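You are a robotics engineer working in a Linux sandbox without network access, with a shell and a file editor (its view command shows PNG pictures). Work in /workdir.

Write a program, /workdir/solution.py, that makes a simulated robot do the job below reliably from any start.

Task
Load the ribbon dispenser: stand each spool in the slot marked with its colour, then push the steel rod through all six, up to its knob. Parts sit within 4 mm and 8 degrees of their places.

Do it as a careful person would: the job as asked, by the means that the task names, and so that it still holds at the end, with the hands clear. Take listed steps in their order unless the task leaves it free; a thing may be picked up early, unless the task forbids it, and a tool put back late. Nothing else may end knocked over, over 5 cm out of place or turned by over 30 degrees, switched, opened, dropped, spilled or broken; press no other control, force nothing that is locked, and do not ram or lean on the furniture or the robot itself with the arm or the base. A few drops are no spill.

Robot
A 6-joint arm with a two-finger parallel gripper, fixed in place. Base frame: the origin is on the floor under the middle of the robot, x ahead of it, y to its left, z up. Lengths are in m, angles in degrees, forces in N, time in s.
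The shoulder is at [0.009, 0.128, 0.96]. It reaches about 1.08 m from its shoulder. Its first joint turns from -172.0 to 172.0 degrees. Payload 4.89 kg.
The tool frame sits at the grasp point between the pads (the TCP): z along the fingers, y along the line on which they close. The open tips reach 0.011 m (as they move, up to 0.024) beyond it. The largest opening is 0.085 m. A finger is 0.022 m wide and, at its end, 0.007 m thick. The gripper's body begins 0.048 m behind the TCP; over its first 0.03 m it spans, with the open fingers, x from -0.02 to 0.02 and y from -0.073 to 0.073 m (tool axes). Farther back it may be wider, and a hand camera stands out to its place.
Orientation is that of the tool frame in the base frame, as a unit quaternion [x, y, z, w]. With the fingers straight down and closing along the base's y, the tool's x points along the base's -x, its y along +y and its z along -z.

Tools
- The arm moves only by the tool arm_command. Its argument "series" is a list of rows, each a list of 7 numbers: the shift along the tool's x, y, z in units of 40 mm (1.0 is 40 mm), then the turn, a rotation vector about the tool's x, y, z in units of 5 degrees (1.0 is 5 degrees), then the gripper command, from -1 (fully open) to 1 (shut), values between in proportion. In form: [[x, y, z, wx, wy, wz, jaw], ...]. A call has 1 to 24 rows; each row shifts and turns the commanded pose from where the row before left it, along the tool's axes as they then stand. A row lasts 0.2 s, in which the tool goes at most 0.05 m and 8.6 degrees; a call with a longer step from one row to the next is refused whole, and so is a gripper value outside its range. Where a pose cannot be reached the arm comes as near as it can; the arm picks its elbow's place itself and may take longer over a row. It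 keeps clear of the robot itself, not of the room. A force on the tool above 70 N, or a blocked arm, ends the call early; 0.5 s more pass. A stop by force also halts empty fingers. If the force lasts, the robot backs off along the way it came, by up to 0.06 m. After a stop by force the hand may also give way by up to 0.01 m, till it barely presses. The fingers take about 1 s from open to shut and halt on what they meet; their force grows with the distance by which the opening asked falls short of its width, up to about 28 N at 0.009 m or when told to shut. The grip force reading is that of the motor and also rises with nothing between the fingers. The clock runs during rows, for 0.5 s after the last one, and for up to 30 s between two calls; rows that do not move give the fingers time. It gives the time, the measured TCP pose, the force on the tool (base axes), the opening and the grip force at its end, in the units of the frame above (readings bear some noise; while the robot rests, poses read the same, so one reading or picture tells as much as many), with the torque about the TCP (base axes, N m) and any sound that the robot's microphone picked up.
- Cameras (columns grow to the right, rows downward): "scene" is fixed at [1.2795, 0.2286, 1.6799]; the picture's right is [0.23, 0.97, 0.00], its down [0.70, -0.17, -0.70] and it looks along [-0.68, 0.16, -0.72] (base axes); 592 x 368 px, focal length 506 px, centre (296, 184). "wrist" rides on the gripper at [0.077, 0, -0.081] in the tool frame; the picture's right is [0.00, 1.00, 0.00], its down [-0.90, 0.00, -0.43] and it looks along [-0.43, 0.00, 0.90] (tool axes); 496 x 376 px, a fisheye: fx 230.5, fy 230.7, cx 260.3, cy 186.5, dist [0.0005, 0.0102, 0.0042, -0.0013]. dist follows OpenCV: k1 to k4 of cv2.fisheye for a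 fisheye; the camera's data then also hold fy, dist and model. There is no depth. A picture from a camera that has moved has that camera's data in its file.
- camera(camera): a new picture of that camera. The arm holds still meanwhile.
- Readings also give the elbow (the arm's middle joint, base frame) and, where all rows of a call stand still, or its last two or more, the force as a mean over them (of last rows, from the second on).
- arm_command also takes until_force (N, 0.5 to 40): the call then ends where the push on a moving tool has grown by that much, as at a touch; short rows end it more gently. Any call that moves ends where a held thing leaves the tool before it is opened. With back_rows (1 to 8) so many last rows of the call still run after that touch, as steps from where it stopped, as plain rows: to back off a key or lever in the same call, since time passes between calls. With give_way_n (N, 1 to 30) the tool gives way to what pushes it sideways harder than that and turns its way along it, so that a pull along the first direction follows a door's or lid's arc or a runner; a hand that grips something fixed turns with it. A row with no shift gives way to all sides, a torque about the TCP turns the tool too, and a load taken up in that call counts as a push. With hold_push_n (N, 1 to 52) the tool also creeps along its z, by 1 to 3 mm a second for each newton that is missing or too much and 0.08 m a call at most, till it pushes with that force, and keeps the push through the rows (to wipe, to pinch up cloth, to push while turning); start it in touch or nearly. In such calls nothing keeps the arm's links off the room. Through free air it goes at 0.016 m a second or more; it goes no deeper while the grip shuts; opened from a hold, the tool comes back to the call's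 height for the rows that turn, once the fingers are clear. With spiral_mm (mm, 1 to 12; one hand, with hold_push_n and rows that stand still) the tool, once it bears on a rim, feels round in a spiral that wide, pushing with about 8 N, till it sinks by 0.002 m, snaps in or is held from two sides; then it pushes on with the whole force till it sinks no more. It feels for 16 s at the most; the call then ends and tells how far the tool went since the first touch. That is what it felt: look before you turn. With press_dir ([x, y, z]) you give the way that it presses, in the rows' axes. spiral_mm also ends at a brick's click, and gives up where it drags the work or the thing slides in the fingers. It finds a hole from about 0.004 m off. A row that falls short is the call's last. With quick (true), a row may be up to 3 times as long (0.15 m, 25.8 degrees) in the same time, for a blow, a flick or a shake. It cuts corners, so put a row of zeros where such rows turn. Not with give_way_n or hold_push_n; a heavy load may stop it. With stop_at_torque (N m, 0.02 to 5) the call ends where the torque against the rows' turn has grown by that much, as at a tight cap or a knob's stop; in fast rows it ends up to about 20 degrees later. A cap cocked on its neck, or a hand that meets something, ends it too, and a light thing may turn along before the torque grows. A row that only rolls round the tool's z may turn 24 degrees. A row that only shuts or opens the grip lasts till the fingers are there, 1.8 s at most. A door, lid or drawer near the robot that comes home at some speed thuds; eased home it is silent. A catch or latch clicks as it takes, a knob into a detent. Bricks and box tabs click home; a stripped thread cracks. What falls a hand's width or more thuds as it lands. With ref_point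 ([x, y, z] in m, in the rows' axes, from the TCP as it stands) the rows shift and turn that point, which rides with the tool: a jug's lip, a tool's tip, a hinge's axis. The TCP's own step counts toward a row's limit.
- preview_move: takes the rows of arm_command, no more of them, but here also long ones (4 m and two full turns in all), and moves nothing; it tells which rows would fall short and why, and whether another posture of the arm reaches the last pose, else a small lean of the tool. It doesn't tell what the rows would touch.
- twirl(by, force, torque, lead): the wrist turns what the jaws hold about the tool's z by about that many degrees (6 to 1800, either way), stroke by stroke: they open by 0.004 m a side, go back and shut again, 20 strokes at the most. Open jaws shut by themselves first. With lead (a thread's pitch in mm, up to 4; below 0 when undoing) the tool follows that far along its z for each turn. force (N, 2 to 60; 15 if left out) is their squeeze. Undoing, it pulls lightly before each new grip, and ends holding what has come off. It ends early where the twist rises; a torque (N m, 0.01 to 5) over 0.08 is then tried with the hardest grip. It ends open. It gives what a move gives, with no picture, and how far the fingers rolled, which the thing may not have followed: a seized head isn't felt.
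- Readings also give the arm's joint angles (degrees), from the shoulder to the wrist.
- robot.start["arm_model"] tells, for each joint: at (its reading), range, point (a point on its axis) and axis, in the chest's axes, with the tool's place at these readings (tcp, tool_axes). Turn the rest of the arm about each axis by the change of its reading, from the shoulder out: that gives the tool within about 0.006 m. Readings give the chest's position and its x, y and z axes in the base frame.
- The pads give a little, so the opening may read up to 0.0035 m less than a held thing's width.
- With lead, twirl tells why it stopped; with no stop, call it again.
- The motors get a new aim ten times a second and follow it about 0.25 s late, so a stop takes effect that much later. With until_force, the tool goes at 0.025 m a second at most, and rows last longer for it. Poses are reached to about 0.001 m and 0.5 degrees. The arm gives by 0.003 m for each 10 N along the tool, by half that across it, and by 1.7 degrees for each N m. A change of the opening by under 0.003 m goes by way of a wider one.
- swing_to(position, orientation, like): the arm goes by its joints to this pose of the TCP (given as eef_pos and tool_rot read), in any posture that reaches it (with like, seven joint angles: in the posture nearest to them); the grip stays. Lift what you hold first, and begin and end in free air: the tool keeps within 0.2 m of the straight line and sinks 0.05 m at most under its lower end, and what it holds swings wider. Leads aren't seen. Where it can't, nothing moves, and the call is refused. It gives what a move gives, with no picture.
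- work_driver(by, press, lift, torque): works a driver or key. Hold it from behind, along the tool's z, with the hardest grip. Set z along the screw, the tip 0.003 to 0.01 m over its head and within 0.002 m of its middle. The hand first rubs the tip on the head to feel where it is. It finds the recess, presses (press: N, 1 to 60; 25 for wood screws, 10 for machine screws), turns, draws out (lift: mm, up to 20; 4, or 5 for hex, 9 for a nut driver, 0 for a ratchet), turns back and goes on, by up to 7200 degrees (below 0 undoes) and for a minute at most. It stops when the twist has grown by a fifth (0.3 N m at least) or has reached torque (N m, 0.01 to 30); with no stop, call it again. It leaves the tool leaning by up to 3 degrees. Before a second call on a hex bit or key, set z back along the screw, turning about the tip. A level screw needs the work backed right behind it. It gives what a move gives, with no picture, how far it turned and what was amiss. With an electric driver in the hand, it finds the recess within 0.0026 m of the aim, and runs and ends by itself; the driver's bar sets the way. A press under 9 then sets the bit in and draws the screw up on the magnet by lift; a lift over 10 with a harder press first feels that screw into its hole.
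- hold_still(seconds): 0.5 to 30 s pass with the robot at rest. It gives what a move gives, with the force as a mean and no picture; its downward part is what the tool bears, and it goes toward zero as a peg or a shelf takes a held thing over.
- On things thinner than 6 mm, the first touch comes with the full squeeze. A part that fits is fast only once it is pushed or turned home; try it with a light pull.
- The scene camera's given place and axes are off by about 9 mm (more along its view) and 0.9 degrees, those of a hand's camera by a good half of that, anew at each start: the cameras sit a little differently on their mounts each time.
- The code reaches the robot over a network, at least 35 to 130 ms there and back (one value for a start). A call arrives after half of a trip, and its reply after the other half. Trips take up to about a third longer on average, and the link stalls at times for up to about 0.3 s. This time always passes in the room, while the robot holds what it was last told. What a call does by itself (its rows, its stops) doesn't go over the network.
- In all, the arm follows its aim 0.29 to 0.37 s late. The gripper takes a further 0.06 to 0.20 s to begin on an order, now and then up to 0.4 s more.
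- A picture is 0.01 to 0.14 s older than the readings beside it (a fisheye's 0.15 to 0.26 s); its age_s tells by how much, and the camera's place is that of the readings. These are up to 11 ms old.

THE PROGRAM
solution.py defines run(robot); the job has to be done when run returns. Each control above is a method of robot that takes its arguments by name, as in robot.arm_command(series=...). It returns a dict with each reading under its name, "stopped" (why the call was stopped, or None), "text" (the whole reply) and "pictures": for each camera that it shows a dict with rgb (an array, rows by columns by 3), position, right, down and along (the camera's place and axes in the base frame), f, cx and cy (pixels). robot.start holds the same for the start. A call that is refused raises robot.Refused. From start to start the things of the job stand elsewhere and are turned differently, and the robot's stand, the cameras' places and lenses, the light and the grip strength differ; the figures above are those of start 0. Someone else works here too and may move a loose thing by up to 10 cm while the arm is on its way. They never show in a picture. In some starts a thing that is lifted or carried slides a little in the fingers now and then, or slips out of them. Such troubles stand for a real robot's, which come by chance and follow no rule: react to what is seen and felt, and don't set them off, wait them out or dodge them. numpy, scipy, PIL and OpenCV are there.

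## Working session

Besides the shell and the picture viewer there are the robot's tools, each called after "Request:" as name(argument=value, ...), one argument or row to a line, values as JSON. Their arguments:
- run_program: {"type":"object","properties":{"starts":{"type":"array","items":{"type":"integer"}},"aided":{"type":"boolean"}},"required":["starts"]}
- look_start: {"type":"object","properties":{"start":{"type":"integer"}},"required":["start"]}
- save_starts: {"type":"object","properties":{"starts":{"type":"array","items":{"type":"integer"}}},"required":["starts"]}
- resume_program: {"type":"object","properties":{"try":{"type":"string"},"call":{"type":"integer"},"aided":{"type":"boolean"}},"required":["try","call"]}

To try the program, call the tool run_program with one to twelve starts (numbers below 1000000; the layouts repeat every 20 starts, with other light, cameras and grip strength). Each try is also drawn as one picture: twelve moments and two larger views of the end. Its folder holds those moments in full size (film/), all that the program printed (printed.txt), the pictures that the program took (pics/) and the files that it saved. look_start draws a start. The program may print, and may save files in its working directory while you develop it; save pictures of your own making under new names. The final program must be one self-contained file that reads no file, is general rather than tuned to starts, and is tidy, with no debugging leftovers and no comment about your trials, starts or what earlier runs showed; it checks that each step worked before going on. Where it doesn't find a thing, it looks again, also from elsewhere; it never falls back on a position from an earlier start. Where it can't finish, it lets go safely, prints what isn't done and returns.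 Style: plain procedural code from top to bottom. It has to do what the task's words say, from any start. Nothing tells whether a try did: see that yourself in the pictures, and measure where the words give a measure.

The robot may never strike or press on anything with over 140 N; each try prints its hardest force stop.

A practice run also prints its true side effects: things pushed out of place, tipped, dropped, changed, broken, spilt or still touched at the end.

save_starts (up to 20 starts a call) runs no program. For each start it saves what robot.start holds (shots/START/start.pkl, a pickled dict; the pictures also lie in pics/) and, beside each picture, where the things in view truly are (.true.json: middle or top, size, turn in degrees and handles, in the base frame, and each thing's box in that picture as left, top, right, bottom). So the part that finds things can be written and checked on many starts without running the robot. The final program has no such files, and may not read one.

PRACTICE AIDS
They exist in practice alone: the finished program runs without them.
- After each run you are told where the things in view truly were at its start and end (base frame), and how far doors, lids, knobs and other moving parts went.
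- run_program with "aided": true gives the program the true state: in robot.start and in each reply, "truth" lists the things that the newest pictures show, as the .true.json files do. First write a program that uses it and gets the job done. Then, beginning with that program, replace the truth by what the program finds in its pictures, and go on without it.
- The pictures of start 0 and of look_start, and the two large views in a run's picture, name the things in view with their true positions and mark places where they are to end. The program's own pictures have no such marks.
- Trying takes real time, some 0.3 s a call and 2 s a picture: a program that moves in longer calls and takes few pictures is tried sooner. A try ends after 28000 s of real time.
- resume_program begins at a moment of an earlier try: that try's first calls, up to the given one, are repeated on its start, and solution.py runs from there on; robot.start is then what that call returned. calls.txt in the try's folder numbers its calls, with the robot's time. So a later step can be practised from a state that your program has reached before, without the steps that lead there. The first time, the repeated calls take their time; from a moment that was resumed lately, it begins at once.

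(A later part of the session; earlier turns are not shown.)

```bash
cd /workdir && sed -n 900,1466p solution.py
```

```text
            for height in (0.012, 0.03, 0.05, 0.07) for axes in [pose[1]] + attitudes]


def hints(name, view):
    """Groups of poses that the rod or the spool of a colour may have: one for each likely spot of the view."""
    if name == "rod":
        ends = [shifted(turned(bar, "z", end), 0.085, 0, 0)
                for bar in bars(view, state["table"] + 0.02, 10) for end in (0, 180)]
        knobs = [search([view], knob_model(), end, np.array([0.04, 0.003, 0, 0, 0, 0])) for end in ends]
        return [lookalikes(name, view, knob) for knob, _ in sorted(knobs, key=lambda entry: -entry[1])[:8]]
    return [lookalikes(name, view, (place, np.eye(3)))
            for place in patches(view, (name,), state["table"] + 0.03, 0.045, 10)]


def fit_loose(name, views, guesses, latitude=1.0):
    """The pose near these guesses at which the rod or a spool fits the views best, and the merit of that fit."""
    if name == "rod":
        model, tint, spread = rod_model(), "black", latitude * np.array([0.008, 0.006, 0.012, 0, 12, 5])
        full_cover, full_rating = 0.2, 0.5
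    else:
        model, tint, spread = spool_model(name), name, latitude * np.array([0.011, 0.011, 0.011, 0, 22, 20])
        full_cover, full_rating = 0.45, 0.25
    guesses, others = [guess for guess in guesses if visible(views[0], guess[0][None])[0]], scenery()
    if not guesses:
        return None, 0
    pose, _ = best_fit(views, model, guesses, spread, others)
    pose = refine(views, model, search(views, model, pose, spread / 3, others)[0], spread / 3, others)
    if pose[0][2] < state["table"] + 0.005 - 0.015 * (len(views) == 1):
        return None, 0
    return pose, (min(support(view, model, pose, others) for view in views)
                  * ramp(coverage(views, model, pose, tint, others), 0.45 * full_cover, full_cover)
                  * ramp(rate(views, model, pose, others)[0], full_rating - 0.2, full_rating))


def find_loose(robot, name, likely):
    """The pose of the rod or of the spool of a colour, however it lies, and the views that show it.

    It is sought at the likely poses and wherever something like it shows, beginning under the hand.
    """
    for view in overviews(robot, tool_pose()[0]):
        leads = [fit_loose(name, [view], [pose], 0.2) for pose in likely]
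        leads += [fit_loose(name, [view], guesses) for guesses in hints(name, view)]
        for lead, merit in sorted(leads, key=lambda entry: -entry[1])[:3]:
            if merit < LEAST_SUPPORT / 2:
                break
            views = [look_at(robot, point(lead, -0.05 * (name == "rod"), 0, 0), yaw, 0, 0.22) for yaw in (110, 0)]
            fits = fit_loose(name, views, [lead], 0.2), fit_loose(name, views, [lead] + lookalikes(name, view, lead))
            pose, merit = max(fits, key=lambda entry: entry[1])
            if merit > LEAST_SUPPORT:
                return pose, views + [view]
    raise Unfinished("the rod was not found" if name == "rod" else f"the {name} spool was not found")


def bareness(views, points):
    """How surely the views show bare table under each of these points, from 0 to 1."""
    ground = points * (1, 1, 0) + state["table"] * UP
    pixels = [project(view, ground) for view in views]
    return np.max([sample(cv2.erode(view["maps"]["table"], np.ones((11, 11))), at[None])[0] * in_frame(view, at)
                   for view, at in zip(views, pixels)], axis=0)


def clutter(views):
    """The places (x, y) within the table's outline that neither show bare nor belong to a stand, as a search tree."""
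    grid = level_grid(views[0], state["table"], 0.007)[0]
    places = grid.reshape(-1, 3)
    stands = (distances(places, scenery()) < 0.012).reshape(grid.shape[:2])
    known = stands | (bareness(views, places) > 0.7).reshape(stands.shape)
    regions = cv2.connectedComponents(cv2.dilate(np.uint8(known), np.ones((3, 3))))[1]
    table = np.uint8(regions == np.bincount(regions[known], minlength=1).argmax())
    table = cv2.fillConvexPoly(table, cv2.convexHull(cv2.findNonZero(table)), 1)
    return KDTree(grid[cv2.morphologyEx(table * ~known, cv2.MORPH_OPEN, np.ones((3, 3))) > 0, :2])


def choose_hand(options, opening, views):
    """Of options (cost, the hand's pose, ...), the cheapest one that leaves the hand room and has not failed."""
    bulk = [box("hidden", (0, 0, -0.15), (0.04, 0.045, 0.07)), box("hidden", (0.07, 0, -0.095), (0.035, 0.025, 0.025))]
    hull = np.vstack([outline(solid, UP, 0.009)[0] for solid in hand_model(opening)]
                     + [outline(solid, UP, 0.025)[0] for solid in bulk])
    solids, things, best = scenery(), clutter(views), (np.inf, None)
    for option in sorted(options, key=lambda entry: entry[0]):
        cost, hand = option[:2]
        if cost >= best[0]:
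            break
        points = hand[0] + hull @ hand[1].T
        heights = points[:, 2] - state["table"]
        room = min(heights.min() + 0.003, distances(np.vstack([points, points + 0.02 * way_out(hand)]), solids).min())
        cost += 1000 * max(0, 0.002 - room) + 1000 * max(0, 0.012 - slack(raised(hand, 0.07)))
        cost += 0.1 * max(0, abs(hand_yaw(hand) - middle_yaw(hand[0])) - 150)
        cost += sum(3 for failed in state["failed grips"]
                    if np.linalg.norm(difference(failed, hand) / np.repeat((0.02, 25), 3)) < 1)
        exposed = ramp(heights, 0.075, 0.045) * (np.linalg.norm(points - hand[0], axis=1) > 0.055)
        risks = exposed * ramp(things.query(points[:, :2])[0], 0.008, 0.004)
        cost += 5 * risks.max() + 0.02 * risks.sum()
        if cost < best[0]:
            best = cost, option
    return best[1][1:]


# ---------------------------------------------------------------- the spools

def holds_spool():
    return holds(2 * SPOOL_RADIUS, 2 * SPOOL_HALF_WIDTH)


def held_squarely():
    """Whether the spool sits in the hand as it must to go into a slot."""
    return abs(state["held"][1][0, 0]) > np.cos(np.radians(12))


def spool_in_slot(view, colour, slot):
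    """The exact pose of the spool of this colour, if the view shows it standing at about this pose."""
    model = spool_model(colour)
    others = [solid for solid in scenery() if np.linalg.norm(solid["pose"][0] - slot[0]) > 0.005]
    guesses = slot, search([view], model, slot, (0.0015, 0, 0, 0, 0, 0), others)[0]
    fits = [refine([view], model, guess, (0.001, 0.0003, 0, 0, 0, 0), others) for guess in guesses]
    share, spool = max(((support(view, model, fit, others), fit) for fit in fits), key=lambda entry: entry[0])
    return spool if share > 0.45 and coverage([view], model, spool, colour, others) > 0.15 else None


def find_in_holder(robot, colour):
    """The spool's pose and a view of it, if it still stands at its place in the holder."""
    for _ in range(3):
        spool = compose(state["holder"], holder_place(state["stock"][colour]))
        travel(robot, (spool[0], hand_axes(wrap(heading(spool), 20, 180))))
        view = look(robot)
        if follow_stand(view, "holder"):
            break
        view = inspect_stand(robot, "holder")
    spool = spool_in_slot(view, colour, compose(state["holder"], holder_place(state["stock"].pop(colour))))
    return (spool, [view]) if spool else None


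def follow_dispenser(view, spool):
    """Updates the dispenser's pose from its own edges, past the loaded spools and one more at this pose."""
    spools = [spool] + [seat_pose(colour) for colour in state["loaded"]]
    return follow_stand(view, "dispenser", [solid for pose in spools for solid in placed(spool_hull(), pose)])


def grasp_spool(robot, spool, views):
    """Lifts a spool by its rim, or by its faces where the rim lay too tight; tells whether it is in the hand."""
    misses = sum(np.linalg.norm(failed[0] - spool[0]) < 0.02 for failed in state["failed grips"])
    grips, twist, width, opening = SPOOL_GRIPS, 0, 2 * SPOOL_RADIUS, SPOOL_OPENING
    if misses % 2 and abs(slope(spool)) < 40:
        grips, twist, width, opening = SPOOL_GRIPS[:1], 90, 2 * SPOOL_HALF_WIDTH, FACE_OPENING
    options = []
    for end in (0, 180):
        for roll in range(0, 360, 15):
            faced = turned(turned(spool, "z", end), "x", roll)
            for tilt, offset, cost in grips:
                hand = shifted(turned(turned(shifted(faced, offset, 0, 0), "y", tilt), "z", twist), 0, 0, -SPOOL_DEPTH)
                cost += lean_of(hand) / 30 + max(0, -hand[1][:2, 2] @ hand[0][:2]) + abs(hand_yaw(hand) - 20) / 200
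                if lean_of(hand) < 57:
                    options.append((cost, hand, faced))
    hand, spool = choose_hand(options, opening, views)
    grip(robot, hand, spool, opening, width)
    rise(robot, max(CARRY_HEIGHT, hand[0][2] - state["table"] + 0.04), 0.06)
    return holds_spool()


def check_spool_in_hand(view, colour):
    """Updates the held spool's pose in the hand from a view; it may have slid toward the finger tips."""
    model, spool = spool_model(colour), compose(view["tool"], state["held"])
    fits = [refine([view], model, raised(spool, -slide), (0.0007, 0.0003, 0.001, 0, 1.5, 0), reaches=(2, 2))
            for slide in (0, 0.0025, 0.005, 0.0075)]
    ratings = [rate([view], model, fit)[0] - 0.02 * index for index, fit in enumerate(fits)]
    change = difference(spool, fits[int(np.argmax(ratings))])
    slid = np.linalg.norm(change[:3]) > 0.003 or abs(change[4]) > 3
    state["held"] = nudged(state["held"], change if slid else change * (0.6, 0, 0.4, 0, 0, 0))


def carry_spool(robot, colour):
    """Brings the held spool over its slot; gives the pose that it is to take there, or None if it was lost."""
    def seat():
        return seat_pose(colour)[0], hand_axes(wrap(heading(state["dispenser"]), 20, 180))

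    for _ in range(3):
        travel(robot, hand_for(seat()), 0.12)
        if not holds_spool():
            return None
        view = look(robot)
        check_spool_in_hand(view, colour)
        if follow_dispenser(view, compose(view["tool"], state["held"])):
            return seat()
        find_stand(robot, "dispenser", state["dispenser"][0])
    raise Unfinished("the dispenser could not be made out")


def seat_spool(robot, seat):
    """Lowers the held spool into its slot and lets go once it is down; tells whether it did."""
    for shift in (0, 0.0025, -0.0025, 0.005, -0.005):
        hand = hand_for(shifted(seat, shift, 0, 0))
        if move(robot, raised(hand, 0.021), 0.022, until_force=6):
            move(robot, hand, 0.012, until_force=9, give_way_n=2)
        if not holds_spool():
            break
        if tool_pose()[0][2] < hand[0][2] + 0.005:
            set_opening(robot, SPOOL_OPENING)
            return rise(robot)
        move(robot, raised(state["aim"], 0.008), 0.03)
    return False


def stand_on_table(robot, views=()):
    """Stands the held spool on a bare part of the table, to be taken anew; from a slight tilt it rights itself."""
    here = tool_pose()[0]
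    views = views or [look_at(robot, at_height(here, 0), yaw, 0, 0.3) for yaw in (90, 0)]
    if not holds_spool():
        return
    tilt = np.clip(slope(state["held"]) / 4, -11, 11)
    ring = np.array([turn("z", angle)[:, 0] * radius for angle in range(0, 360, 20) for radius in (0.02, 0.045, 0.07)])
    options = []
    for dx in np.arange(-0.3, 0.31, 0.03):
        for dy in np.arange(-0.3, 0.31, 0.03):
            place = at_height(here + (dx, dy, 0), SPOOL_RADIUS)
            cost = 20 * (1 - bareness(views, place + ring).mean()) + 3 * np.hypot(dx, dy)
            if np.linalg.norm(place[:2]) > 0.42 and slack((place, hand_axes(0))) > 0.025:
                options += [(cost, hand_for((place, hand_axes(yaw, -tilt)))) for yaw in range(0, 360, 30)]
    for _ in range(4):
        hand = choose_hand(options, SPOOL_OPENING, views)[0]
        if lower(robot, raised(hand, -0.003), 3) < 0.01 or not holds_spool():
            break
        options = [(cost + 10 * (np.linalg.norm(other[0] - hand[0]) < 0.05), other) for cost, other in options]
    set_opening(robot, SPOOL_OPENING)
    rise(robot, speed=0.06)


def empty_places():
    """The poses of spools in the empty slots of the holder and of the dispenser."""
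    return ([compose(state["holder"], holder_place(x)) for x in map(slot_x, range(6))
             if x not in state["stock"].values()]
            + [seat_pose(colour) for colour in COLOURS if colour not in state["loaded"]])


def load_spool(robot, colour):
    for _ in range(10):
        state["opening"] = SPOOL_OPENING
        found = find_in_holder(robot, colour) if colour in state["stock"] else None
        spool, views = found or find_loose(robot, colour, empty_places())
        offset, axes = relative(seat_pose(colour), spool)
        if np.linalg.norm(offset) < 0.004 and abs(axes[0, 0]) > np.cos(np.radians(8)):
            break
        if not grasp_spool(robot, spool, views):
            continue
        if not held_squarely():
            stand_on_table(robot, views)
            continue
        seat = carry_spool(robot, colour)
        if seat and held_squarely() and seat_spool(robot, seat):
            view = look(robot)
            if not follow_dispenser(view, seat_pose(colour)):
                view = inspect_stand(robot, "dispenser")
            if spool_in_slot(view, colour, seat_pose(colour)):
                break
        elif holds_spool():
            stand_on_table(robot)
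    else:
        raise Unfinished(f"the {colour} spool could not be put into its slot")
    state["loaded"].append(colour)


# ---------------------------------------------------------------- the rod

def holds_rod():
    return holds(KNOB_WIDTH)


def rod_on_axis(gap):
    """The rod's pose on the dispenser's axis, with this gap between its knob and the end plate."""
    return shifted(state["dispenser"], PLATE_X + KNOB_REACH + gap, 0, AXIS_HEIGHT)


def knob_gap(rod):
    """The gap between knob and end plate if the rod is in the entry hole, else None."""
    hole = relative(rod, rod_on_axis(-KNOB_REACH))[0]
    inside = np.hypot(hole[1], hole[2]) < 0.007 and -ROD_REACH < hole[0] < 0
    return -hole[0] - KNOB_REACH if inside else None


def find_in_rest(robot):
    """The rod's pose and two views of it, if it still lies in its rest."""
    views = [inspect_stand(robot, "rest", 90)]
    state["rod at rest"] = False
    model, rod = rod_model(), compose(state["rest"], ROD_IN_REST)
    views.append(look_at(robot, point(rod, -0.06, 0, 0), heading(rod), 15, 0.2))
    rod, _ = search(views, model, rod, (0.006, 0.001, 0, 0, 0, 0.5), scenery())
    rod = refine(views, model, rod, (0.003, 0.001, 0, 0, 0, 0.5), scenery())
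    return (rod, views) if soundness(views[1:], model, rod, scenery()) > SOUND["rod"] else None


def rolled_clear(rod, views, opening=ROD_OPENING):
    """The hand's pose for the rod at this pose, rolled about it for room and reach, and the rod's."""
    rod = rod[0], upright(rod[1][:, 0])
    rods = [(abs(roll) / 30, turned(rod, "x", roll)) for roll in range(-40, 41, 10)]
    return choose_hand([(cost, hand_for(rolled), rolled) for cost, rolled in rods], opening, views)


def grasp_rod(robot, rod, views):
    """Takes the rod by its knob, leaning toward its tip if the arm needs that to reach the start of the push."""
    start = rod_on_axis(ROD_REACH) if knob_gap(rod) is None else rod
    for lean in ROD_LEANS:
        slant = np.radians(abs(lean + slope(rod)))
        overhang = (rod[0][2] - state["table"] - 0.0015 - 0.011 * np.sin(slant)) / np.cos(slant)
        state["held"] = max(ROD_DEPTH, tip_reach(0.02) - overhang) * UP, turn("y", lean) @ hand_axes(0)
        if max(slack(hand_for(turned(start, "x", roll))) for roll in (-20, 20)) > 0.035:
            break
    return grip(robot, *rolled_clear(rod, views), ROD_OPENING, KNOB_WIDTH)


def grasp_shaft(robot, rod, views):
    """Takes a rod whose knob lies too tight by the freest part of its shaft; tells whether it is in the hand."""
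    rod, options = (rod[0], upright(rod[1][:, 0])), []
    for x in np.linspace(-0.115, -0.055, 5):
        overhang = min(0.009, point(rod, x, 0, 0)[2] - state["table"] - 0.001)
        beside = np.array([point(rod, x + dx, dy, 0) for dx in (-0.01, 0.01) for dy in (-0.018, 0.018)])
        hand = compose(rod, (np.array([x, 0, tip_reach(2 * ROD_RADIUS) - overhang]), hand_axes(0)))
        options.append((2 * (1 - bareness(views, beside).mean()) + 30 * abs(x + 0.085), hand))
    return grip(robot, choose_hand(options, SHAFT_OPENING, views)[0], rod, SHAFT_OPENING, 2 * ROD_RADIUS)


def rake_rod(robot, rod, views):
    """Draws a rod that lies too tight for any grip out along its axis, with the shut fingers behind its knob."""
    rise(robot)
    state.update(opening=0, held=(np.array([-0.028, 0, tip_reach(0) + 0.001]), hand_axes(0)))
    if lower(robot, rolled_clear(rod, views, 0)[0], 3) < 0.008:
        move(robot, raised(state["aim"], 0.001), 0.01)
        position, axes = state["aim"]
        move(robot, (position + 0.04 * turn("z", heading(rod))[:, 0], axes), 0.02, until_force=5)


def check_dispenser(robot):
    """Looks past the held rod where the dispenser is; gives the view."""
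    for _ in range(3):
        view = look_at(robot, point(state["dispenser"], 0.14, 0, 0.03), heading(state["dispenser"]), 15, 0.18)
        if follow_stand(view, "dispenser", placed(rod_model(), held_pose(), "hidden")) or not holds_rod():
            return view
        find_stand(robot, "dispenser", state["dispenser"][0])
    raise Unfinished("the dispenser could not be made out")


def feel_tip(robot, view):
    """Learns how far the held rod has sagged by laying its tip, which is out of sight, on the first spool."""
    on_spool = raised(rod_on_axis(slot_x(5) + ROD_REACH - PLATE_X - KNOB_REACH), SPOOL_RADIUS + ROD_RADIUS)
    for height in (0.05, 0.015, 0.015):
        hand, rod = rolled_clear(on_spool, [view])
        if not (move(robot, raised(hand, height), 0.1) and holds_rod()):
            return False
        move(robot, raised(hand, -0.015), 0.015, until_force=0.5)
        if not holds_rod():
            return False
        drop = (held_pose()[0] - rod[0])[2] / rod[1][2, 2]
        state["held"] = turned(state["held"], "y", -np.degrees(drop / (ROD_REACH - SPOOL_HALF_WIDTH)))
        move(robot, raised(state["aim"], 0.01), 0.05)
        if abs(drop) < 0.01:
            return True
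    return False


def try_hole(robot, hand, rod):
    """Moves the tip on into the entry hole; it is in if the hole then keeps it from rising."""
    if move(robot, hand_for(shifted(rod, -0.022, 0, 0)), 0.008, until_force=3):
        if not move(robot, hand_for(shifted(rod, -0.022, 0, 0.01)), 0.008, until_force=0.5):
            return holds_rod()
    move(robot, hand, 0.03)
    return False


def enter_rod(robot):
    """Carries the held rod to the dispenser and feels its tip into the entry hole; tells whether it is in."""
    outside, place = ROD_REACH - KNOB_REACH + 0.008, state["dispenser"][0]
    for pitch, yaw in ((0, 0), (0, 0), (1, 0), (-1, 0), (0, 1), (0, -1)):
        rise(robot, speed=0.06)
        view = check_dispenser(robot) if holds_rod() else None
        if np.linalg.norm(state["dispenser"][0] - place) > 0.015:
            # The dispenser was moved, so its run-up has to be looked at anew.
            break
        if holds_rod() and feel_tip(robot, view):
            held = state["held"]
            state["held"] = turned(turned(held, "y", pitch), "z", yaw)
            hand, rod = rolled_clear(rod_on_axis(outside), [view])
            before_hole = move(robot, raised(hand, 0.04), 0.06) and move(robot, hand, 0.022, until_force=3)
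            if before_hole and try_hole(robot, hand, rod):
                state["held"] = relative(hand, rod_on_axis(outside))
                return True
            state["held"] = held
            if not before_hole:
                break
    return False


def push_rod(robot):
    """Pushes the entered rod on and lets go of it, or draws it out again if it sticks early."""
    gap = relative(rod_on_axis(0), held_pose())[0][0]
    last_gap = -0.002 if abs(slope(state["held"])) < 9 else 0.014
    move(robot, hand_for(rod_on_axis(gap)), 0.02, until_force=8)
    for _ in range(3):
        if holds_rod():
            move(robot, hand_for(rod_on_axis(last_gap)), 0.02, until_force=7)
        gap = relative(rod_on_axis(0), held_pose())[0][0]
        if gap < 0.03 or not holds_rod():
            return release(robot, ROD_OPENING)
        move(robot, hand_for(rod_on_axis(gap + 0.008)), 0.03)
    move(robot, hand_for(rod_on_axis(ROD_REACH)), 0.04)


def put_rod_back(robot):
    travel(robot, hand_for(compose(state["rest"], ROD_IN_REST)), 0.12)
    if holds(KNOB_WIDTH, 2 * ROD_RADIUS):
        view = look(robot)
        follow_stand(view, "rest", placed(rod_model(), compose(view["tool"], state["held"]), "hidden"))
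        lower(robot, rolled_clear(compose(state["rest"], ROD_IN_REST), [view])[0])
    release(robot, ROD_OPENING)


def run_up(dispenser, things):
    """The distances from the knob's way to the things on the table, and the arm's slack where that way begins."""
    way = np.array([point(dispenser, PLATE_X + x, 0, AXIS_HEIGHT) for x in np.linspace(ROD_REACH + 0.01, 0.04, 9)])
    return things.query(way[:, :2])[0], slack((way[0], hand_axes(heading(dispenser), -ROD_LEANS[-1])))


def roomiest_pose(home, views):
    """The dispenser's pose on bare table near this one that leaves most room around it and for the rod's run-up."""
    foot = np.array([(x, y, 0.005) for x in np.linspace(-PLATE_X, PLATE_X, 13)
                     for y in np.linspace(-PLATE_WIDTH, PLATE_WIDTH, 5) / 2])
    neighbours = placed(holder_model(), state["holder"]) + placed(rest_model(), state["rest"])
    neighbours += placed(rod_model(), compose(state["rest"], ROD_IN_REST))
    solids, things, options = scenery(), clutter(views), []
    for steps in np.indices((7, 7, 11)).reshape(3, -1).T - (3, 3, 5):
        pose = turned(shifted(home, 0.01 * steps[0], 0.01 * steps[1], 0), "z", 5 * steps[2])
        gaps, spare = run_up(pose, things)
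        cost = 0.2 * np.linalg.norm(steps) + 3 * ramp(gaps, 0.035, 0.005).sum() + 100 * max(0, 0.05 - spare)
        ground = pose[0] + foot @ pose[1].T
        room = np.minimum(distances(ground, neighbours), things.query(ground[:, :2])[0])
        cost += ramp(room.min(), 0.03, 0) + ramp(room, 0.006, 0).sum()
        cost += (1 - bareness(views, ground))[distances(ground, solids) > 0.02].sum()
        options.append((cost, pose))
    return min(options, key=lambda entry: entry[0])[1]


def slide_dispenser(robot, target, views):
    """Lifts one end of the dispenser slightly and slides it to this pose."""
    start = state["dispenser"]
    hands = [(point(start, end * (PLATE_X - 0.004), 0, 0.05), hand_axes(heading(start) + yaw))
             for end in (-1, 1) for yaw in (0, 180)]
    hand = choose_hand([(abs(hand_yaw(hand) - 20) / 200, hand) for hand in hands], 0.085, views)[0]
    if grip(robot, hand, start, 0.085, PLATE_WIDTH):
        if move(robot, raised(hand, 0.005), 0.015, until_force=15):
            move(robot, raised(hand_for(target), 0.005), 0.015, until_force=12)
        move(robot, (at_height(state["aim"][0], 0.05), state["aim"][1]), 0.015, until_force=15)
        state["dispenser"] = at_height(held_pose()[0], 0), turn("z", heading(held_pose()))
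        release(robot, 0.085)


def make_room(robot):
    """Shifts the dispenser a little if the rod's run-up leads over other things or out of the arm's reach."""
    state["opening"] = 0.085
    home = state["dispenser"]
    for _ in range(3):
        start = state["dispenser"]
        views = [look_at(robot, point(start, x, 0, 0), yaw, 0, 0.3) for x, yaw in ((0.2, 90), (0.27, 0), (0, 0))]
        things = clutter(views)
        gaps, spare = run_up(start, things)
        target = start if gaps.min() > 0.015 and spare > 0.015 else roomiest_pose(home, views)
        if np.linalg.norm(point(target, 0.3, 0, 0) - point(start, 0.3, 0, 0)) < 0.008:
            return
        inspect_stand(robot, "dispenser")
        if np.linalg.norm(state["dispenser"][0] - start[0]) > 0.005:
            home = state["dispenser"]
        else:
            slide_dispenser(robot, target, views)
            inspect_stand(robot, "dispenser")


def find_in_dispenser(robot):
    """The rod's pose and a view of it, if it is in the dispenser about where the hand left it."""
    gap = relative(rod_on_axis(0), held_pose())[0][0]
    view = look_at(robot, rod_on_axis(-0.008)[0], wrap(heading(state["dispenser"]), 20, 180) + 90, 15, 0.19)
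    if not follow_stand(view, "dispenser"):
        view = inspect_stand(robot, "dispenser", 90)
    rod, _ = search([view], rod_model(), rod_on_axis(gap), (0.01, 0.001, 0, 0, 0, 0), scenery())
    rod = refine([view], rod_model(), rod, (0.003, 0.001, 0, 0, 0, 0), scenery())
    return (rod, [view]) if soundness([view], rod_model(), rod, scenery()) > SOUND["rod"] else None


def thread_rod(robot):
    """Takes the rod and pushes it in, with a new grip whenever need be, until its knob is seen at the end plate."""
    make_room(robot)
    found, misses, setbacks = find_in_rest(robot), 0, 0
    for _ in range(20):
        rod, views = found or find_loose(robot, "rod", [compose(state["rest"], ROD_IN_REST), rod_on_axis(0)])
        gap, entered = knob_gap(rod), False
        if gap is not None and gap < 0.002:
            return
        if gap is None and misses > 1:
            if grasp_shaft(robot, rod, views):
                put_rod_back(robot)
            else:
                rake_rod(robot, rod, views)
            misses = 1
        elif grasp_rod(robot, rod, views):
            entered, misses = gap is not None or enter_rod(robot), 0
        else:
            misses += 1
        if entered:
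            push_rod(robot)
        hindered = holds_rod()
        if hindered:
            put_rod_back(robot)
            entered, setbacks = False, setbacks + 1
        if setbacks > 3:
            break
        rise(robot)
        state["opening"] = 0.085
        if hindered:
            make_room(robot)
        found = find_in_dispenser(robot) if entered else None
    raise Unfinished("the rod could not be pushed home")


# ---------------------------------------------------------------- the job

def do_job(robot):
    survey(robot)
    for name, study in (("dispenser", study_dispenser), ("holder", study_holder)):
        for _ in range(4):
            if study(robot):
                break
            find_stand(robot, name, state[name][0])
        else:
            raise Unfinished(f"the colours on the {name} could not be read")
    for _ in range(3):
        # White goes first: it is hard to see in the grey holder once its neighbours are gone.
        for colour in sorted(state["labels"], key=lambda label: label != "white"):
            if colour not in state["loaded"]:
                load_spool(robot, colour)
        view = inspect_stand(robot, "dispenser", 90)
        state["loaded"] = [colour for colour in COLOURS if spool_in_slot(view, colour, seat_pose(colour))]
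        if len(state["loaded"]) == len(COLOURS):
            return thread_rod(robot)
    raise Unfinished("the spools do not stay in their slots")


def let_go(robot):
    """Puts down whatever is in the hand and takes the hand clear."""
    if holds_spool():
        stand_on_table(robot)
    elif holds_rod() and knob_gap(held_pose()) is None:
        put_rod_back(robot)
    set_opening(robot, min(0.085, state["reading"]["finger_gap"] + 0.01))
    rise(robot, 0.2)


def run(robot):
    state.clear()
    state.update({"reading": robot.start, "opening": 0.085, "mount": np.zeros(6), "table": NOMINAL_TABLE_HEIGHT,
                  "doubt": 0.012, "labels": (), "loaded": [], "failed grips": [], "rod at rest": True})
    state.update(aim=tool_pose(), moves=12, width=None,
                 base=np.add(robot.start["chest position"], robot.start["arm_model"]["point"][0]))
    try:
        do_job(robot)
        print("Done: six spools stand in their slots and the rod is in up to its knob.")
    except (Unfinished, robot.Refused) as reason:
        left = [f"{colour} spool" for colour in COLOURS if colour not in state["loaded"]] + ["rod"]
        print(f"Not done ({reason}). Not in place: {', '.join(left)}.")
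    try:
        let_go(robot)
    except (Unfinished, robot.Refused) as reason:
        print(f"The hand could not be taken clear ({reason}).")
```

Request:
run_program(
  starts=[800,801,802,803,804,805,806,807,808,809],
)

```text
start 800: the program ran to its end; ended at 442 s after 158 calls; force stops 0; side effects: none; picture: runs/064_start800/film.png
truly, at the start (base frame, m): ribbon dispenser middle [0.428, 0.534, 0.733], turned 165.0 degrees; red spool middle [0.726, 0.473, 0.736], turned -67.0 degrees; gold spool middle [0.774, 0.493, 0.736], turned -67.0 degrees; green spool middle [0.654, 0.442, 0.736], turned -67.0 degrees; pink spool middle [0.75, 0.483, 0.736], turned -67.0 degrees; blue spool middle [0.678, 0.453, 0.736], turned -67.0 degrees; white spool middle [0.702, 0.463, 0.736], turned -67.0 degrees; steel rod middle [0.464, 0.385, 0.725], turned -90.0 degrees
truly, at the end (base frame, m): ribbon dispenser middle [0.43, 0.533, 0.733], turned 165.0 degrees; red spool middle [0.493, 0.517, 0.746], turned -105.0 degrees; gold spool middle [0.467, 0.524, 0.746], turned -105.0 degrees; green spool middle [0.442, 0.531, 0.746], turned -105.0 degrees; pink spool middle [0.417, 0.537, 0.746], turned -105.0 degrees; blue spool middle [0.392, 0.544, 0.746], turned -105.0 degrees; white spool middle [0.367, 0.55, 0.746], turned -105.0 degrees; steel rod middle [0.417, 0.537, 0.745], turned 77.0 degrees; tally counter clear key middle [0.41, 0.692, 0.755], slid to -0.0 (shut 0.0, open 0.005); tally counter count key middle [0.444, 0.692, 0.755], slid to -0.0 (shut 0.0, open 0.005); tally counter middle [0.43, 0.68, 0.728], turned 180.0 degrees; rod rest middle [0.463, 0.383, 0.716], turned 0.0 degrees; small dish middle [0.43, 0.81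, 0.718], turned 180.0 degrees; kitchen scale middle [0.635, 0.73, 0.714], turned 0.0 degrees; marker cap middle [0.42, 0.91, 0.714], turned 150.0 degrees; kitchen scale tare button middle [0.69, 0.644, 0.724], slid to -0.0 (shut 0.0, open 0.002)
truly, parts that move: tally counter count key slides from 0 (shut) to 5 (open) mm: -0 at the start, -0 to -0 on the way, -0 at the end; kitchen scale tare button slides from 0 (shut) to 2 (open) mm: -0 at the start, -0 to -0 on the way, -0 at the end; tally counter clear key slides from 0 (shut) to 5 (open) mm: -0 at the start, -0 to -0 on the way, -0 at the end
Done: six spools stand in their slots and the rod is in up to its knob.

start 801: the program ran to its end; ended at 339 s after 132 calls; force stops 0; side effects: none; picture: runs/064_start801/film.png
truly, at the start (base frame, m): ribbon dispenser middle [0.289, 0.565, 0.733], turned -175.0 degrees; red spool middle [0.512, 0.567, 0.736], turned -77.0 degrees; gold spool middle [0.563, 0.579, 0.736], turned -77.0 degrees; green spool middle [0.436, 0.55, 0.736], turned -77.0 degrees; pink spool middle [0.538, 0.573, 0.736], turned -77.0 degrees; blue spool middle [0.462, 0.556, 0.736], turned -77.0 degrees; white spool middle [0.487, 0.562, 0.736], turned -77.0 degrees; steel rod middle [0.292, 0.458, 0.725], turned -94.0 degrees; tally counter clear key middle [0.26, 0.742, 0.755], slid to -0.0 (shut 0.0, open 0.005); tally counter count key middle [0.294, 0.742, 0.755], slid to -0.0 (shut 0.0, open 0.005); tally counter middle [0.28, 0.73, 0.728], turned 180.0 degrees; rod rest middle [0.291, 0.458, 0.716], turned -4.0 degrees; small dish middle [0.28, 0.86, 0.718], turned 180.0 degrees
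truly, at the end (base frame, m): ribbon dispenser middle [0.289, 0.565, 0.733], turned -175.0 degrees; red spool middle [0.353, 0.571, 0.746], turned -85.0 degrees; gold spool middle [0.327, 0.569, 0.746], turned -86.0 degrees; green spool middle [0.302, 0.567, 0.746], turned -85.0 degrees; pink spool middle [0.277, 0.565, 0.746], turned -85.0 degrees; blue spool middle [0.25, 0.562, 0.746], turned -86.0 degrees; white spool middle [0.224, 0.561, 0.746], turned -85.0 degrees; steel rod middle [0.275, 0.564, 0.745], turned 96.0 degrees; tally counter clear key middle [0.26, 0.742, 0.755], slid to -0.0 (shut 0.0, open 0.005); tally counter count key middle [0.294, 0.742, 0.755], slid to -0.0 (shut 0.0, open 0.005); rod rest middle [0.291, 0.457, 0.716], turned -4.0 degrees; tally counter middle [0.28, 0.73, 0.728], turned 180.0 degrees; small dish middle [0.28, 0.86, 0.718], turned 180.0 degrees; spool holder middle [0.5, 0.564, 0.714], turned 12.0 degrees; kitchen scale middle [0.485, 0.78, 0.714], turned 0.0 degrees; kitchen scale tare button middle [0.54, 0.694, 0.724], slid to -0.0 (shut 0.0, open 0.002)
truly, parts that move: tally counter clear key slides from 0 (shut) to 5 (open) mm: -0 at the start, -0 to -0 on the way, -0 at the end; tally counter count key slides from 0 (shut) to 5 (open) mm: -0 at the start, -0 to -0 on the way, -0 at the end; kitchen scale tare button slides from 0 (shut) to 2 (open) mm: -0 at the start, -0 to -0 on the way, -0 at the end
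Done: six spools stand in their slots and the rod is in up to its knob.

start 802: the program ran to its end; ended at 348 s after 132 calls; force stops 0; side effects: none; picture: runs/064_start802/film.png
truly, at the start (base frame, m): ribbon dispenser middle [0.423, 0.593, 0.733], turned 174.0 degrees; red spool middle [0.679, 0.593, 0.736], turned -73.0 degrees; gold spool middle [0.729, 0.608, 0.736], turned -73.0 degrees; green spool middle [0.604, 0.569, 0.736], turned -73.0 degrees; pink spool middle [0.704, 0.6, 0.736], turned -73.0 degrees; blue spool middle [0.629, 0.577, 0.736], turned -73.0 degrees; white spool middle [0.654, 0.585, 0.736], turned -73.0 degrees; steel rod middle [0.463, 0.478, 0.725], turned -77.0 degrees; rod rest middle [0.462, 0.477, 0.716], turned 13.0 degrees; tally counter clear key middle [0.36, 0.742, 0.755], slid to -0.0 (shut 0.0, open 0.005)
truly, at the end (base frame, m): ribbon dispenser middle [0.425, 0.593, 0.733], turned 174.0 degrees; red spool middle [0.489, 0.586, 0.746], turned -96.0 degrees; gold spool middle [0.463, 0.589, 0.746], turned -96.0 degrees; green spool middle [0.438, 0.592, 0.746], turned -96.0 degrees; pink spool middle [0.412, 0.595, 0.746], turned -96.0 degrees; blue spool middle [0.386, 0.598, 0.746], turned -96.0 degrees; white spool middle [0.361, 0.601, 0.746], turned -96.0 degrees; steel rod middle [0.411, 0.595, 0.745], turned 87.0 degrees; tally counter clear key middle [0.36, 0.742, 0.755], slid to -0.0 (shut 0.0, open 0.005); tally counter count key middle [0.394, 0.742, 0.755], slid to -0.0 (shut 0.0, open 0.005); tally counter middle [0.38, 0.73, 0.728], turned 180.0 degrees; rod rest middle [0.462, 0.477, 0.716], turned 13.0 degrees; small dish middle [0.38, 0.86, 0.718], turned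 180.0 degrees; kitchen scale middle [0.585, 0.78, 0.714], turned 0.0 degrees; kitchen scale tare button middle [0.64, 0.694, 0.724], slid to -0.0 (shut 0.0, open 0.002); spool holder middle [0.667, 0.588, 0.714], turned 17.0 degrees
truly, parts that move: tally counter clear key slides from 0 (shut) to 5 (open) mm: -0 at the start, -0 to -0 on the way, -0 at the end; kitchen scale tare button slides from 0 (shut) to 2 (open) mm: -0 at the start, -0 to -0 on the way, -0 at the end; tally counter count key slides from 0 (shut) to 5 (open) mm: -0 at the start, -0 to -0 on the way, -0 at the end
Done: six spools stand in their slots and the rod is in up to its knob.

start 803: the program ran to its end; ended at 368 s after 150 calls; force stops 0; side effects: none; picture: runs/064_start803/film.png
truly, at the start (base frame, m): ribbon dispenser middle [0.546, 0.608, 0.733], turned 7.0 degrees; red spool middle [0.687, 0.499, 0.736], turned -90.0 degrees; gold spool middle [0.739, 0.499, 0.736], turned -90.0 degrees; green spool middle [0.609, 0.498, 0.736], turned -90.0 degrees; pink spool middle [0.713, 0.499, 0.736], turned -90.0 degrees; blue spool middle [0.635, 0.499, 0.736], turned -90.0 degrees; white spool middle [0.661, 0.499, 0.736], turned -90.0 degrees; steel rod middle [0.442, 0.495, 0.725], turned -83.0 degrees; rod rest middle [0.441, 0.494, 0.716], turned 7.0 degrees; spool holder middle [0.674, 0.498, 0.714], turned 0.0 degrees
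truly, at the end (base frame, m): ribbon dispenser middle [0.513, 0.615, 0.733], turned -7.0 degrees; red spool middle [0.448, 0.624, 0.746], turned -97.0 degrees; gold spool middle [0.473, 0.62, 0.746], turned -97.0 degrees; green spool middle [0.499, 0.616, 0.746], turned -97.0 degrees; pink spool middle [0.525, 0.614, 0.746], turned -97.0 degrees; blue spool middle [0.551, 0.611, 0.746], turned -97.0 degrees; white spool middle [0.576, 0.606, 0.746], turned 83.0 degrees; steel rod middle [0.526, 0.613, 0.745], turned -95.0 degrees; kitchen scale tare button middle [0.69, 0.694, 0.724], slid to -0.0 (shut 0.0, open 0.002); spool holder middle [0.674, 0.5, 0.714], turned 0.0 degrees; kitchen scale middle [0.635, 0.78, 0.714], turned 0.0 degrees; tally counter count key middle [0.444, 0.742, 0.755], slid to -0.0 (shut 0.0, open 0.005); tally counter middle [0.43, 0.73, 0.728], turned 180.0 degrees; tally counter clear key middle [0.41, 0.742, 0.755], slid to -0.0 (shut 0.0, open 0.005); rod rest middle [0.441, 0.494, 0.716], turned 7.0 degrees; tied ribbon middle [0.829, 0.8, 0.713], its own corners [[0.821, 0.78, 0.716], [0.834, 0.793, 0.712], [0.873, 0.864, 0.709], [0.821, 0.78, 0.713]], 100% lying open
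truly, parts that move: tally counter count key slides from 0 (shut) to 5 (open) mm: -0 at the start, -0 to -0 on the way, -0 at the end; tally counter clear key slides from 0 (shut) to 5 (open) mm: -0 at the start, -0 to -0 on the way, -0 at the end; kitchen scale tare button slides from 0 (shut) to 2 (open) mm: -0 at the start, -0 to -0 on the way, -0 at the end
Done: six spools stand in their slots and the rod is in up to its knob.

start 804: the program ran to its end; ended at 366 s after 147 calls; force stops 0; side effects: none; picture: runs/064_start804/film.png
truly, at the start (base frame, m): ribbon dispenser middle [0.537, 0.525, 0.733], turned 2.0 degrees; red spool middle [0.713, 0.42, 0.736], turned -100.0 degrees; gold spool middle [0.765, 0.411, 0.736], turned -100.0 degrees; green spool middle [0.637, 0.434, 0.736], turned -100.0 degrees; pink spool middle [0.739, 0.415, 0.736], turned -100.0 degrees; blue spool middle [0.662, 0.429, 0.736], turned -100.0 degrees; white spool middle [0.688, 0.425, 0.736], turned -100.0 degrees; steel rod middle [0.45, 0.417, 0.725], turned -103.0 degrees; tally counter clear key middle [0.41, 0.692, 0.755], slid to -0.0 (shut 0.0, open 0.005); tally counter count key middle [0.444, 0.692, 0.755], slid to -0.0 (shut 0.0, open 0.005); tally counter middle [0.43, 0.68, 0.728], turned 180.0 degrees; rod rest middle [0.449, 0.417, 0.716], turned -13.0 degrees
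truly, at the end (base frame, m): ribbon dispenser middle [0.45, 0.486, 0.733], turned -1.0 degrees; red spool middle [0.384, 0.488, 0.746], turned -91.0 degrees; gold spool middle [0.411, 0.487, 0.746], turned -91.0 degrees; green spool middle [0.436, 0.487, 0.746], turned -91.0 degrees; pink spool middle [0.462, 0.487, 0.746], turned -91.0 degrees; blue spool middle [0.488, 0.487, 0.746], turned -91.0 degrees; white spool middle [0.515, 0.486, 0.746], turned -91.0 degrees; steel rod middle [0.463, 0.486, 0.745], turned -90.0 degrees; rod rest middle [0.449, 0.417, 0.716], turned -14.0 degrees; tally counter count key middle [0.444, 0.692, 0.755], slid to -0.0 (shut 0.0, open 0.005); spool holder middle [0.701, 0.422, 0.714], turned -10.0 degrees; kitchen scale tare button middle [0.69, 0.644, 0.724], slid to -0.0 (shut 0.0, open 0.002); tally counter middle [0.43, 0.68, 0.728], turned 180.0 degrees; tally counter clear key middle [0.41, 0.692, 0.755], slid to -0.0 (shut 0.0, open 0.005); kitchen scale middle [0.635, 0.73, 0.714], turned 0.0 degrees; small dish middle [0.43, 0.81, 0.718], turned 180.0 degrees
truly, parts that move: tally counter clear key slides from 0 (shut) to 5 (open) mm: -0 at the start, -0 to -0 on the way, -0 at the end; tally counter count key slides from 0 (shut) to 5 (open) mm: -0 at the start, -0 to -0 on the way, -0 at the end; kitchen scale tare button slides from 0 (shut) to 2 (open) mm: -0 at the start, -0 to -0 on the way, -0 at the end
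Done: six spools stand in their slots and the rod is in up to its knob.

start 805: the program ran to its end; ended at 318 s after 134 calls; force stops 0; side effects: none; picture: runs/064_start805/film.png
truly, at the start (base frame, m): ribbon dispenser middle [0.305, 0.661, 0.733], turned 177.0 degrees; red spool middle [0.471, 0.531, 0.736], turned -95.0 degrees; gold spool middle [0.523, 0.527, 0.736], turned -95.0 degrees; green spool middle [0.394, 0.537, 0.736], turned -95.0 degrees; pink spool middle [0.497, 0.529, 0.736], turned -95.0 degrees; blue spool middle [0.42, 0.535, 0.736], turned -95.0 degrees; white spool middle [0.446, 0.533, 0.736], turned -95.0 degrees; steel rod middle [0.254, 0.58, 0.725], turned -95.0 degrees; spool holder middle [0.458, 0.531, 0.714], turned -5.0 degrees; rod rest middle [0.253, 0.579, 0.716], turned -5.0 degrees
truly, at the end (base frame, m): ribbon dispenser middle [0.305, 0.661, 0.733], turned 177.0 degrees; red spool middle [0.369, 0.658, 0.746], turned -93.0 degrees; gold spool middle [0.343, 0.659, 0.746], turned -93.0 degrees; green spool middle [0.317, 0.661, 0.746], turned -93.0 degrees; pink spool middle [0.291, 0.662, 0.746], turned -93.0 degrees; blue spool middle [0.265, 0.664, 0.746], turned -93.0 degrees; white spool middle [0.239, 0.665, 0.746], turned -94.0 degrees; steel rod middle [0.292, 0.662, 0.745], turned 88.0 degrees; tally counter clear key middle [0.21, 0.792, 0.755], slid to -0.0 (shut 0.0, open 0.005); tally counter count key middle [0.244, 0.792, 0.755], slid to -0.0 (shut 0.0, open 0.005); tally counter middle [0.23, 0.78, 0.728], turned 180.0 degrees; rod rest middle [0.253, 0.579, 0.716], turned -5.0 degrees; small dish middle [0.23, 0.91, 0.718], turned 180.0 degrees; kitchen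 scale middle [0.435, 0.83, 0.714], turned 0.0 degrees; kitchen scale tare button middle [0.49, 0.744, 0.724], slid to -0.0 (shut 0.0, open 0.002); spool holder middle [0.459, 0.532, 0.714], turned -5.0 degrees
truly, parts that move: kitchen scale tare button slides from 0 (shut) to 2 (open) mm: -0 at the start, -0 to -0 on the way, -0 at the end; tally counter count key slides from 0 (shut) to 5 (open) mm: -0 at the start, -0 to -0 on the way, -0 at the end; tally counter clear key slides from 0 (shut) to 5 (open) mm: -0 at the start, -0 to -0 on the way, -0 at the end
Done: six spools stand in their slots and the rod is in up to its knob.

start 806: the program ran to its end; ended at 337 s after 131 calls; force stops 0; side effects: none; picture: runs/064_start806/film.png
truly, at the start (base frame, m): ribbon dispenser middle [0.44, 0.617, 0.733], turned -11.0 degrees; red spool middle [0.682, 0.577, 0.736], turned -73.0 degrees; gold spool middle [0.732, 0.592, 0.736], turned -73.0 degrees; green spool middle [0.607, 0.554, 0.736], turned -73.0 degrees; pink spool middle [0.707, 0.584, 0.736], turned -73.0 degrees; blue spool middle [0.632, 0.562, 0.736], turned -73.0 degrees; white spool middle [0.657, 0.569, 0.736], turned -73.0 degrees; steel rod middle [0.422, 0.521, 0.725], turned -97.0 degrees; rod rest middle [0.421, 0.52, 0.716], turned -7.0 degrees; tally counter clear key middle [0.41, 0.792, 0.755], slid to -0.0 (shut 0.0, open 0.005); tally counter count key middle [0.444, 0.792, 0.755], slid to -0.0 (shut 0.0, open 0.005); tally counter middle [0.43, 0.78, 0.728], turned 180.0 degrees
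truly, at the end (base frame, m): ribbon dispenser middle [0.439, 0.617, 0.733], turned -11.0 degrees; red spool middle [0.374, 0.631, 0.746], turned -101.0 degrees; gold spool middle [0.4, 0.625, 0.746], turned -101.0 degrees; green spool middle [0.426, 0.619, 0.746], turned 78.0 degrees; pink spool middle [0.451, 0.616, 0.746], turned -101.0 degrees; blue spool middle [0.477, 0.61, 0.746], turned -101.0 degrees; white spool middle [0.503, 0.604, 0.746], turned -101.0 degrees; steel rod middle [0.452, 0.615, 0.745], turned -100.0 degrees; spool holder middle [0.669, 0.573, 0.714], turned 17.0 degrees; rod rest middle [0.421, 0.521, 0.716], turned -7.0 degrees; tally counter count key middle [0.444, 0.792, 0.755], slid to -0.0 (shut 0.0, open 0.005); tally counter clear key middle [0.41, 0.792, 0.755], slid to -0.0 (shut 0.0, open 0.005); tally counter middle [0.43, 0.78, 0.728], turned 180.0 degrees; kitchen scale tare button middle [0.69, 0.744, 0.724], slid to -0.0 (shut 0.0, open 0.002); kitchen scale middle [0.635, 0.83, 0.714], turned 0.0 degrees; small dish middle [0.43, 0.91, 0.718], turned 180.0 degrees
truly, parts that move: tally counter clear key slides from 0 (shut) to 5 (open) mm: -0 at the start, -0 to -0 on the way, -0 at the end; tally counter count key slides from 0 (shut) to 5 (open) mm: -0 at the start, -0 to -0 on the way, -0 at the end; kitchen scale tare button slides from 0 (shut) to 2 (open) mm: -0 at the start, -0 to -0 on the way, -0 at the end
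Done: six spools stand in their slots and the rod is in up to its knob.

start 807: the program ran to its end; ended at 333 s after 133 calls; force stops 0; side effects: none; picture: runs/064_start807/film.png
truly, at the start (base frame, m): ribbon dispenser middle [0.293, 0.598, 0.733], turned -1.0 degrees; red spool middle [0.508, 0.544, 0.736], turned -77.0 degrees; gold spool middle [0.559, 0.556, 0.736], turned -77.0 degrees; green spool middle [0.432, 0.527, 0.736], turned -77.0 degrees; pink spool middle [0.533, 0.55, 0.736], turned -77.0 degrees; blue spool middle [0.457, 0.532, 0.736], turned -77.0 degrees; white spool middle [0.483, 0.538, 0.736], turned -77.0 degrees; steel rod middle [0.288, 0.527, 0.725], turned -89.0 degrees; spool holder middle [0.496, 0.54, 0.714], turned 13.0 degrees
truly, at the end (base frame, m): ribbon dispenser middle [0.292, 0.598, 0.733], turned -1.0 degrees; red spool middle [0.227, 0.6, 0.746], turned -91.0 degrees; gold spool middle [0.253, 0.599, 0.746], turned -91.0 degrees; green spool middle [0.278, 0.599, 0.746], turned -91.0 degrees; pink spool middle [0.304, 0.599, 0.746], turned -91.0 degrees; blue spool middle [0.331, 0.598, 0.746], turned -91.0 degrees; white spool middle [0.357, 0.598, 0.746], turned -91.0 degrees; steel rod middle [0.305, 0.598, 0.745], turned -90.0 degrees; tally counter count key middle [0.294, 0.742, 0.755], slid to -0.0 (shut 0.0, open 0.005); spool holder middle [0.496, 0.541, 0.714], turned 13.0 degrees; rod rest middle [0.287, 0.526, 0.716], turned 1.0 degrees; tally counter middle [0.28, 0.73, 0.728], turned 180.0 degrees; kitchen scale tare button middle [0.54, 0.694, 0.724], slid to -0.0 (shut 0.0, open 0.002); kitchen scale middle [0.485, 0.78, 0.714], turned 0.0 degrees; small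 dish middle [0.28, 0.86, 0.718], turned 180.0 degrees; gold elastic cord middle [0.674, 0.752, 0.71]
truly, parts that move: kitchen scale tare button slides from 0 (shut) to 2 (open) mm: -0 at the start, -0 to -0 on the way, -0 at the end; tally counter count key slides from 0 (shut) to 5 (open) mm: -0 at the start, -0 to -0 on the way, -0 at the end; tally counter clear key slides from 0 (shut) to 5 (open) mm: -0 at the start, -0 to -0 on the way, -0 at the end
Done: six spools stand in their slots and the rod is in up to its knob.

start 808: the program ran to its end; ended at 375 s after 142 calls; force stops 0; side effects: none; picture: runs/064_start808/film.png
truly, at the start (base frame, m): ribbon dispenser middle [0.294, 0.516, 0.733], turned 11.0 degrees; red spool middle [0.536, 0.505, 0.736], turned -96.0 degrees; gold spool middle [0.588, 0.5, 0.736], turned -96.0 degrees; green spool middle [0.458, 0.513, 0.736], turned -96.0 degrees; pink spool middle [0.562, 0.502, 0.736], turned -96.0 degrees; blue spool middle [0.484, 0.511, 0.736], turned -96.0 degrees; white spool middle [0.51, 0.508, 0.736], turned -96.0 degrees; steel rod middle [0.276, 0.414, 0.725], turned -94.0 degrees; rod rest middle [0.275, 0.413, 0.716], turned -4.0 degrees; tally counter count key middle [0.294, 0.692, 0.755], slid to -0.0 (shut 0.0, open 0.005); tally counter clear key middle [0.26, 0.692, 0.755], slid to -0.0 (shut 0.0, open 0.005); tally counter middle [0.28, 0.68, 0.728], turned 180.0 degrees; spool holder middle [0.523, 0.506, 0.714], turned -6.0 degrees; kitchen scale tare button middle [0.54, 0.644, 0.724], slid to -0.0 (shut 0.0, open 0.002)
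truly, at the end (base frame, m): ribbon dispenser middle [0.294, 0.516, 0.733], turned 10.0 degrees; red spool middle [0.231, 0.504, 0.746], turned -80.0 degrees; gold spool middle [0.256, 0.509, 0.746], turned -80.0 degrees; green spool middle [0.282, 0.514, 0.746], turned -80.0 degrees; pink spool middle [0.307, 0.519, 0.746], turned -79.0 degrees; blue spool middle [0.333, 0.523, 0.746], turned -80.0 degrees; white spool middle [0.358, 0.528, 0.746], turned -80.0 degrees; steel rod middle [0.307, 0.518, 0.745], turned -75.0 degrees; tally counter count key middle [0.294, 0.692, 0.755], slid to -0.0 (shut 0.0, open 0.005); tally counter clear key middle [0.26, 0.692, 0.755], slid to -0.0 (shut 0.0, open 0.005); tally counter middle [0.28, 0.68, 0.728], turned 180.0 degrees; spool holder middle [0.523, 0.506, 0.714], turned -6.0 degrees; kitchen scale tare button middle [0.54, 0.644, 0.724], slid to -0.0 (shut 0.0, open 0.002); rod rest middle [0.275, 0.413, 0.716], turned -4.0 degrees; kitchen scale middle [0.485, 0.73, 0.714], turned 0.0 degrees; small dish middle [0.28, 0.81, 0.718], turned 180.0 degrees
truly, parts that move: tally counter count key slides from 0 (shut) to 5 (open) mm: -0 at the start, -0 to -0 on the way, -0 at the end; tally counter clear key slides from 0 (shut) to 5 (open) mm: -0 at the start, -0 to -0 on the way, -0 at the end; kitchen scale tare button slides from 0 (shut) to 2 (open) mm: -0 at the start, -0 to -0 on the way, -0 at the end
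Done: six spools stand in their slots and the rod is in up to its knob.

start 809: the program ran to its end; ended at 335 s after 131 calls; force stops 0; side effects: none; picture: runs/064_start809/film.png
truly, at the start (base frame, m): ribbon dispenser middle [0.344, 0.545, 0.733], turned 1.0 degrees; red spool middle [0.641, 0.599, 0.736], turned -94.0 degrees; gold spool middle [0.693, 0.595, 0.736], turned -94.0 degrees; green spool middle [0.564, 0.605, 0.736], turned -94.0 degrees; pink spool middle [0.667, 0.597, 0.736], turned -94.0 degrees; blue spool middle [0.59, 0.603, 0.736], turned -94.0 degrees; white spool middle [0.615, 0.601, 0.736], turned -94.0 degrees; steel rod middle [0.37, 0.449, 0.725], turned -97.0 degrees; rod rest middle [0.369, 0.448, 0.716], turned -7.0 degrees
truly, at the end (base frame, m): ribbon dispenser middle [0.342, 0.544, 0.733], turned 1.0 degrees; red spool middle [0.277, 0.543, 0.746], turned -89.0 degrees; gold spool middle [0.303, 0.544, 0.746], turned -89.0 degrees; green spool middle [0.329, 0.545, 0.746], turned -89.0 degrees; pink spool middle [0.354, 0.545, 0.746], turned -89.0 degrees; blue spool middle [0.381, 0.545, 0.746], turned -89.0 degrees; white spool middle [0.407, 0.545, 0.746], turned -89.0 degrees; steel rod middle [0.355, 0.545, 0.745], turned -88.0 degrees; rod rest middle [0.369, 0.448, 0.716], turned -7.0 degrees; tally counter count key middle [0.344, 0.742, 0.755], slid to -0.0 (shut 0.0, open 0.005); tally counter clear key middle [0.31, 0.742, 0.755], slid to -0.0 (shut 0.0, open 0.005); tally counter middle [0.33, 0.73, 0.728], turned 180.0 degrees; kitchen scale tare button middle [0.59, 0.694, 0.724], slid to -0.0 (shut 0.0, open 0.002); spool holder middle [0.629, 0.601, 0.714], turned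 -4.0 degrees; kitchen scale middle [0.535, 0.78, 0.714], turned 0.0 degrees; small dish middle [0.33, 0.86, 0.718], turned 180.0 degrees
truly, parts that move: kitchen scale tare button slides from 0 (shut) to 2 (open) mm: -0 at the start, -0 to -0 on the way, -0 at the end; tally counter count key slides from 0 (shut) to 5 (open) mm: -0 at the start, -0 to -0 on the way, -0 at the end; tally counter clear key slides from 0 (shut) to 5 (open) mm: -0 at the start, -0 to -0 on the way, -0 at the end
Done: six spools stand in their slots and the rod is in up to its knob.
```

```bash
cd /workdir && cat dev/sheet.py; for s in 800 804 808; do echo == $s; ls runs/064_start$s/pics | wc -l; cut -c1-170 runs/064_start$s/calls.txt | head -5; done
```

```text
import sys,glob,cv2,numpy as np,os
d,a,b=sys.argv[1],int(sys.argv[2]),int(sys.argv[3]); cols=int(sys.argv[4]) if len(sys.argv)>4 else 5
fs=[f for f in sorted(glob.glob(f'runs/{d}/pics/*_wrist.png')) if a<=int(os.path.basename(f)[:3])<=b]
w=1600//cols;h=w*376//496;ims=[]
for f in fs:
    im=cv2.resize(cv2.imread(f),(w,h),interpolation=cv2.INTER_AREA);cv2.putText(im,os.path.basename(f)[:3],(2,14),0,.5,(0,255,255),1);ims.append(im)
while len(ims)%cols: ims.append(0*ims[0])
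cv2.imwrite('/tmp/sheet.png',np.vstack([np.hstack(ims[i:i+cols]) for i in range(0,len(ims),cols)]))
== 800
86
1 4.4 s arm_command
2 4.5 s camera
3 23.5 s arm_command
4 23.5 s camera
5 27.4 s arm_command
== 804
90
1 4.5 s arm_command
2 4.5 s camera
3 23.7 s arm_command
4 23.8 s camera
5 27.7 s arm_command
== 808
80
1 4.5 s arm_command
2 4.6 s camera
3 24.6 s arm_command
4 24.7 s camera
5 28.6 s arm_command
```

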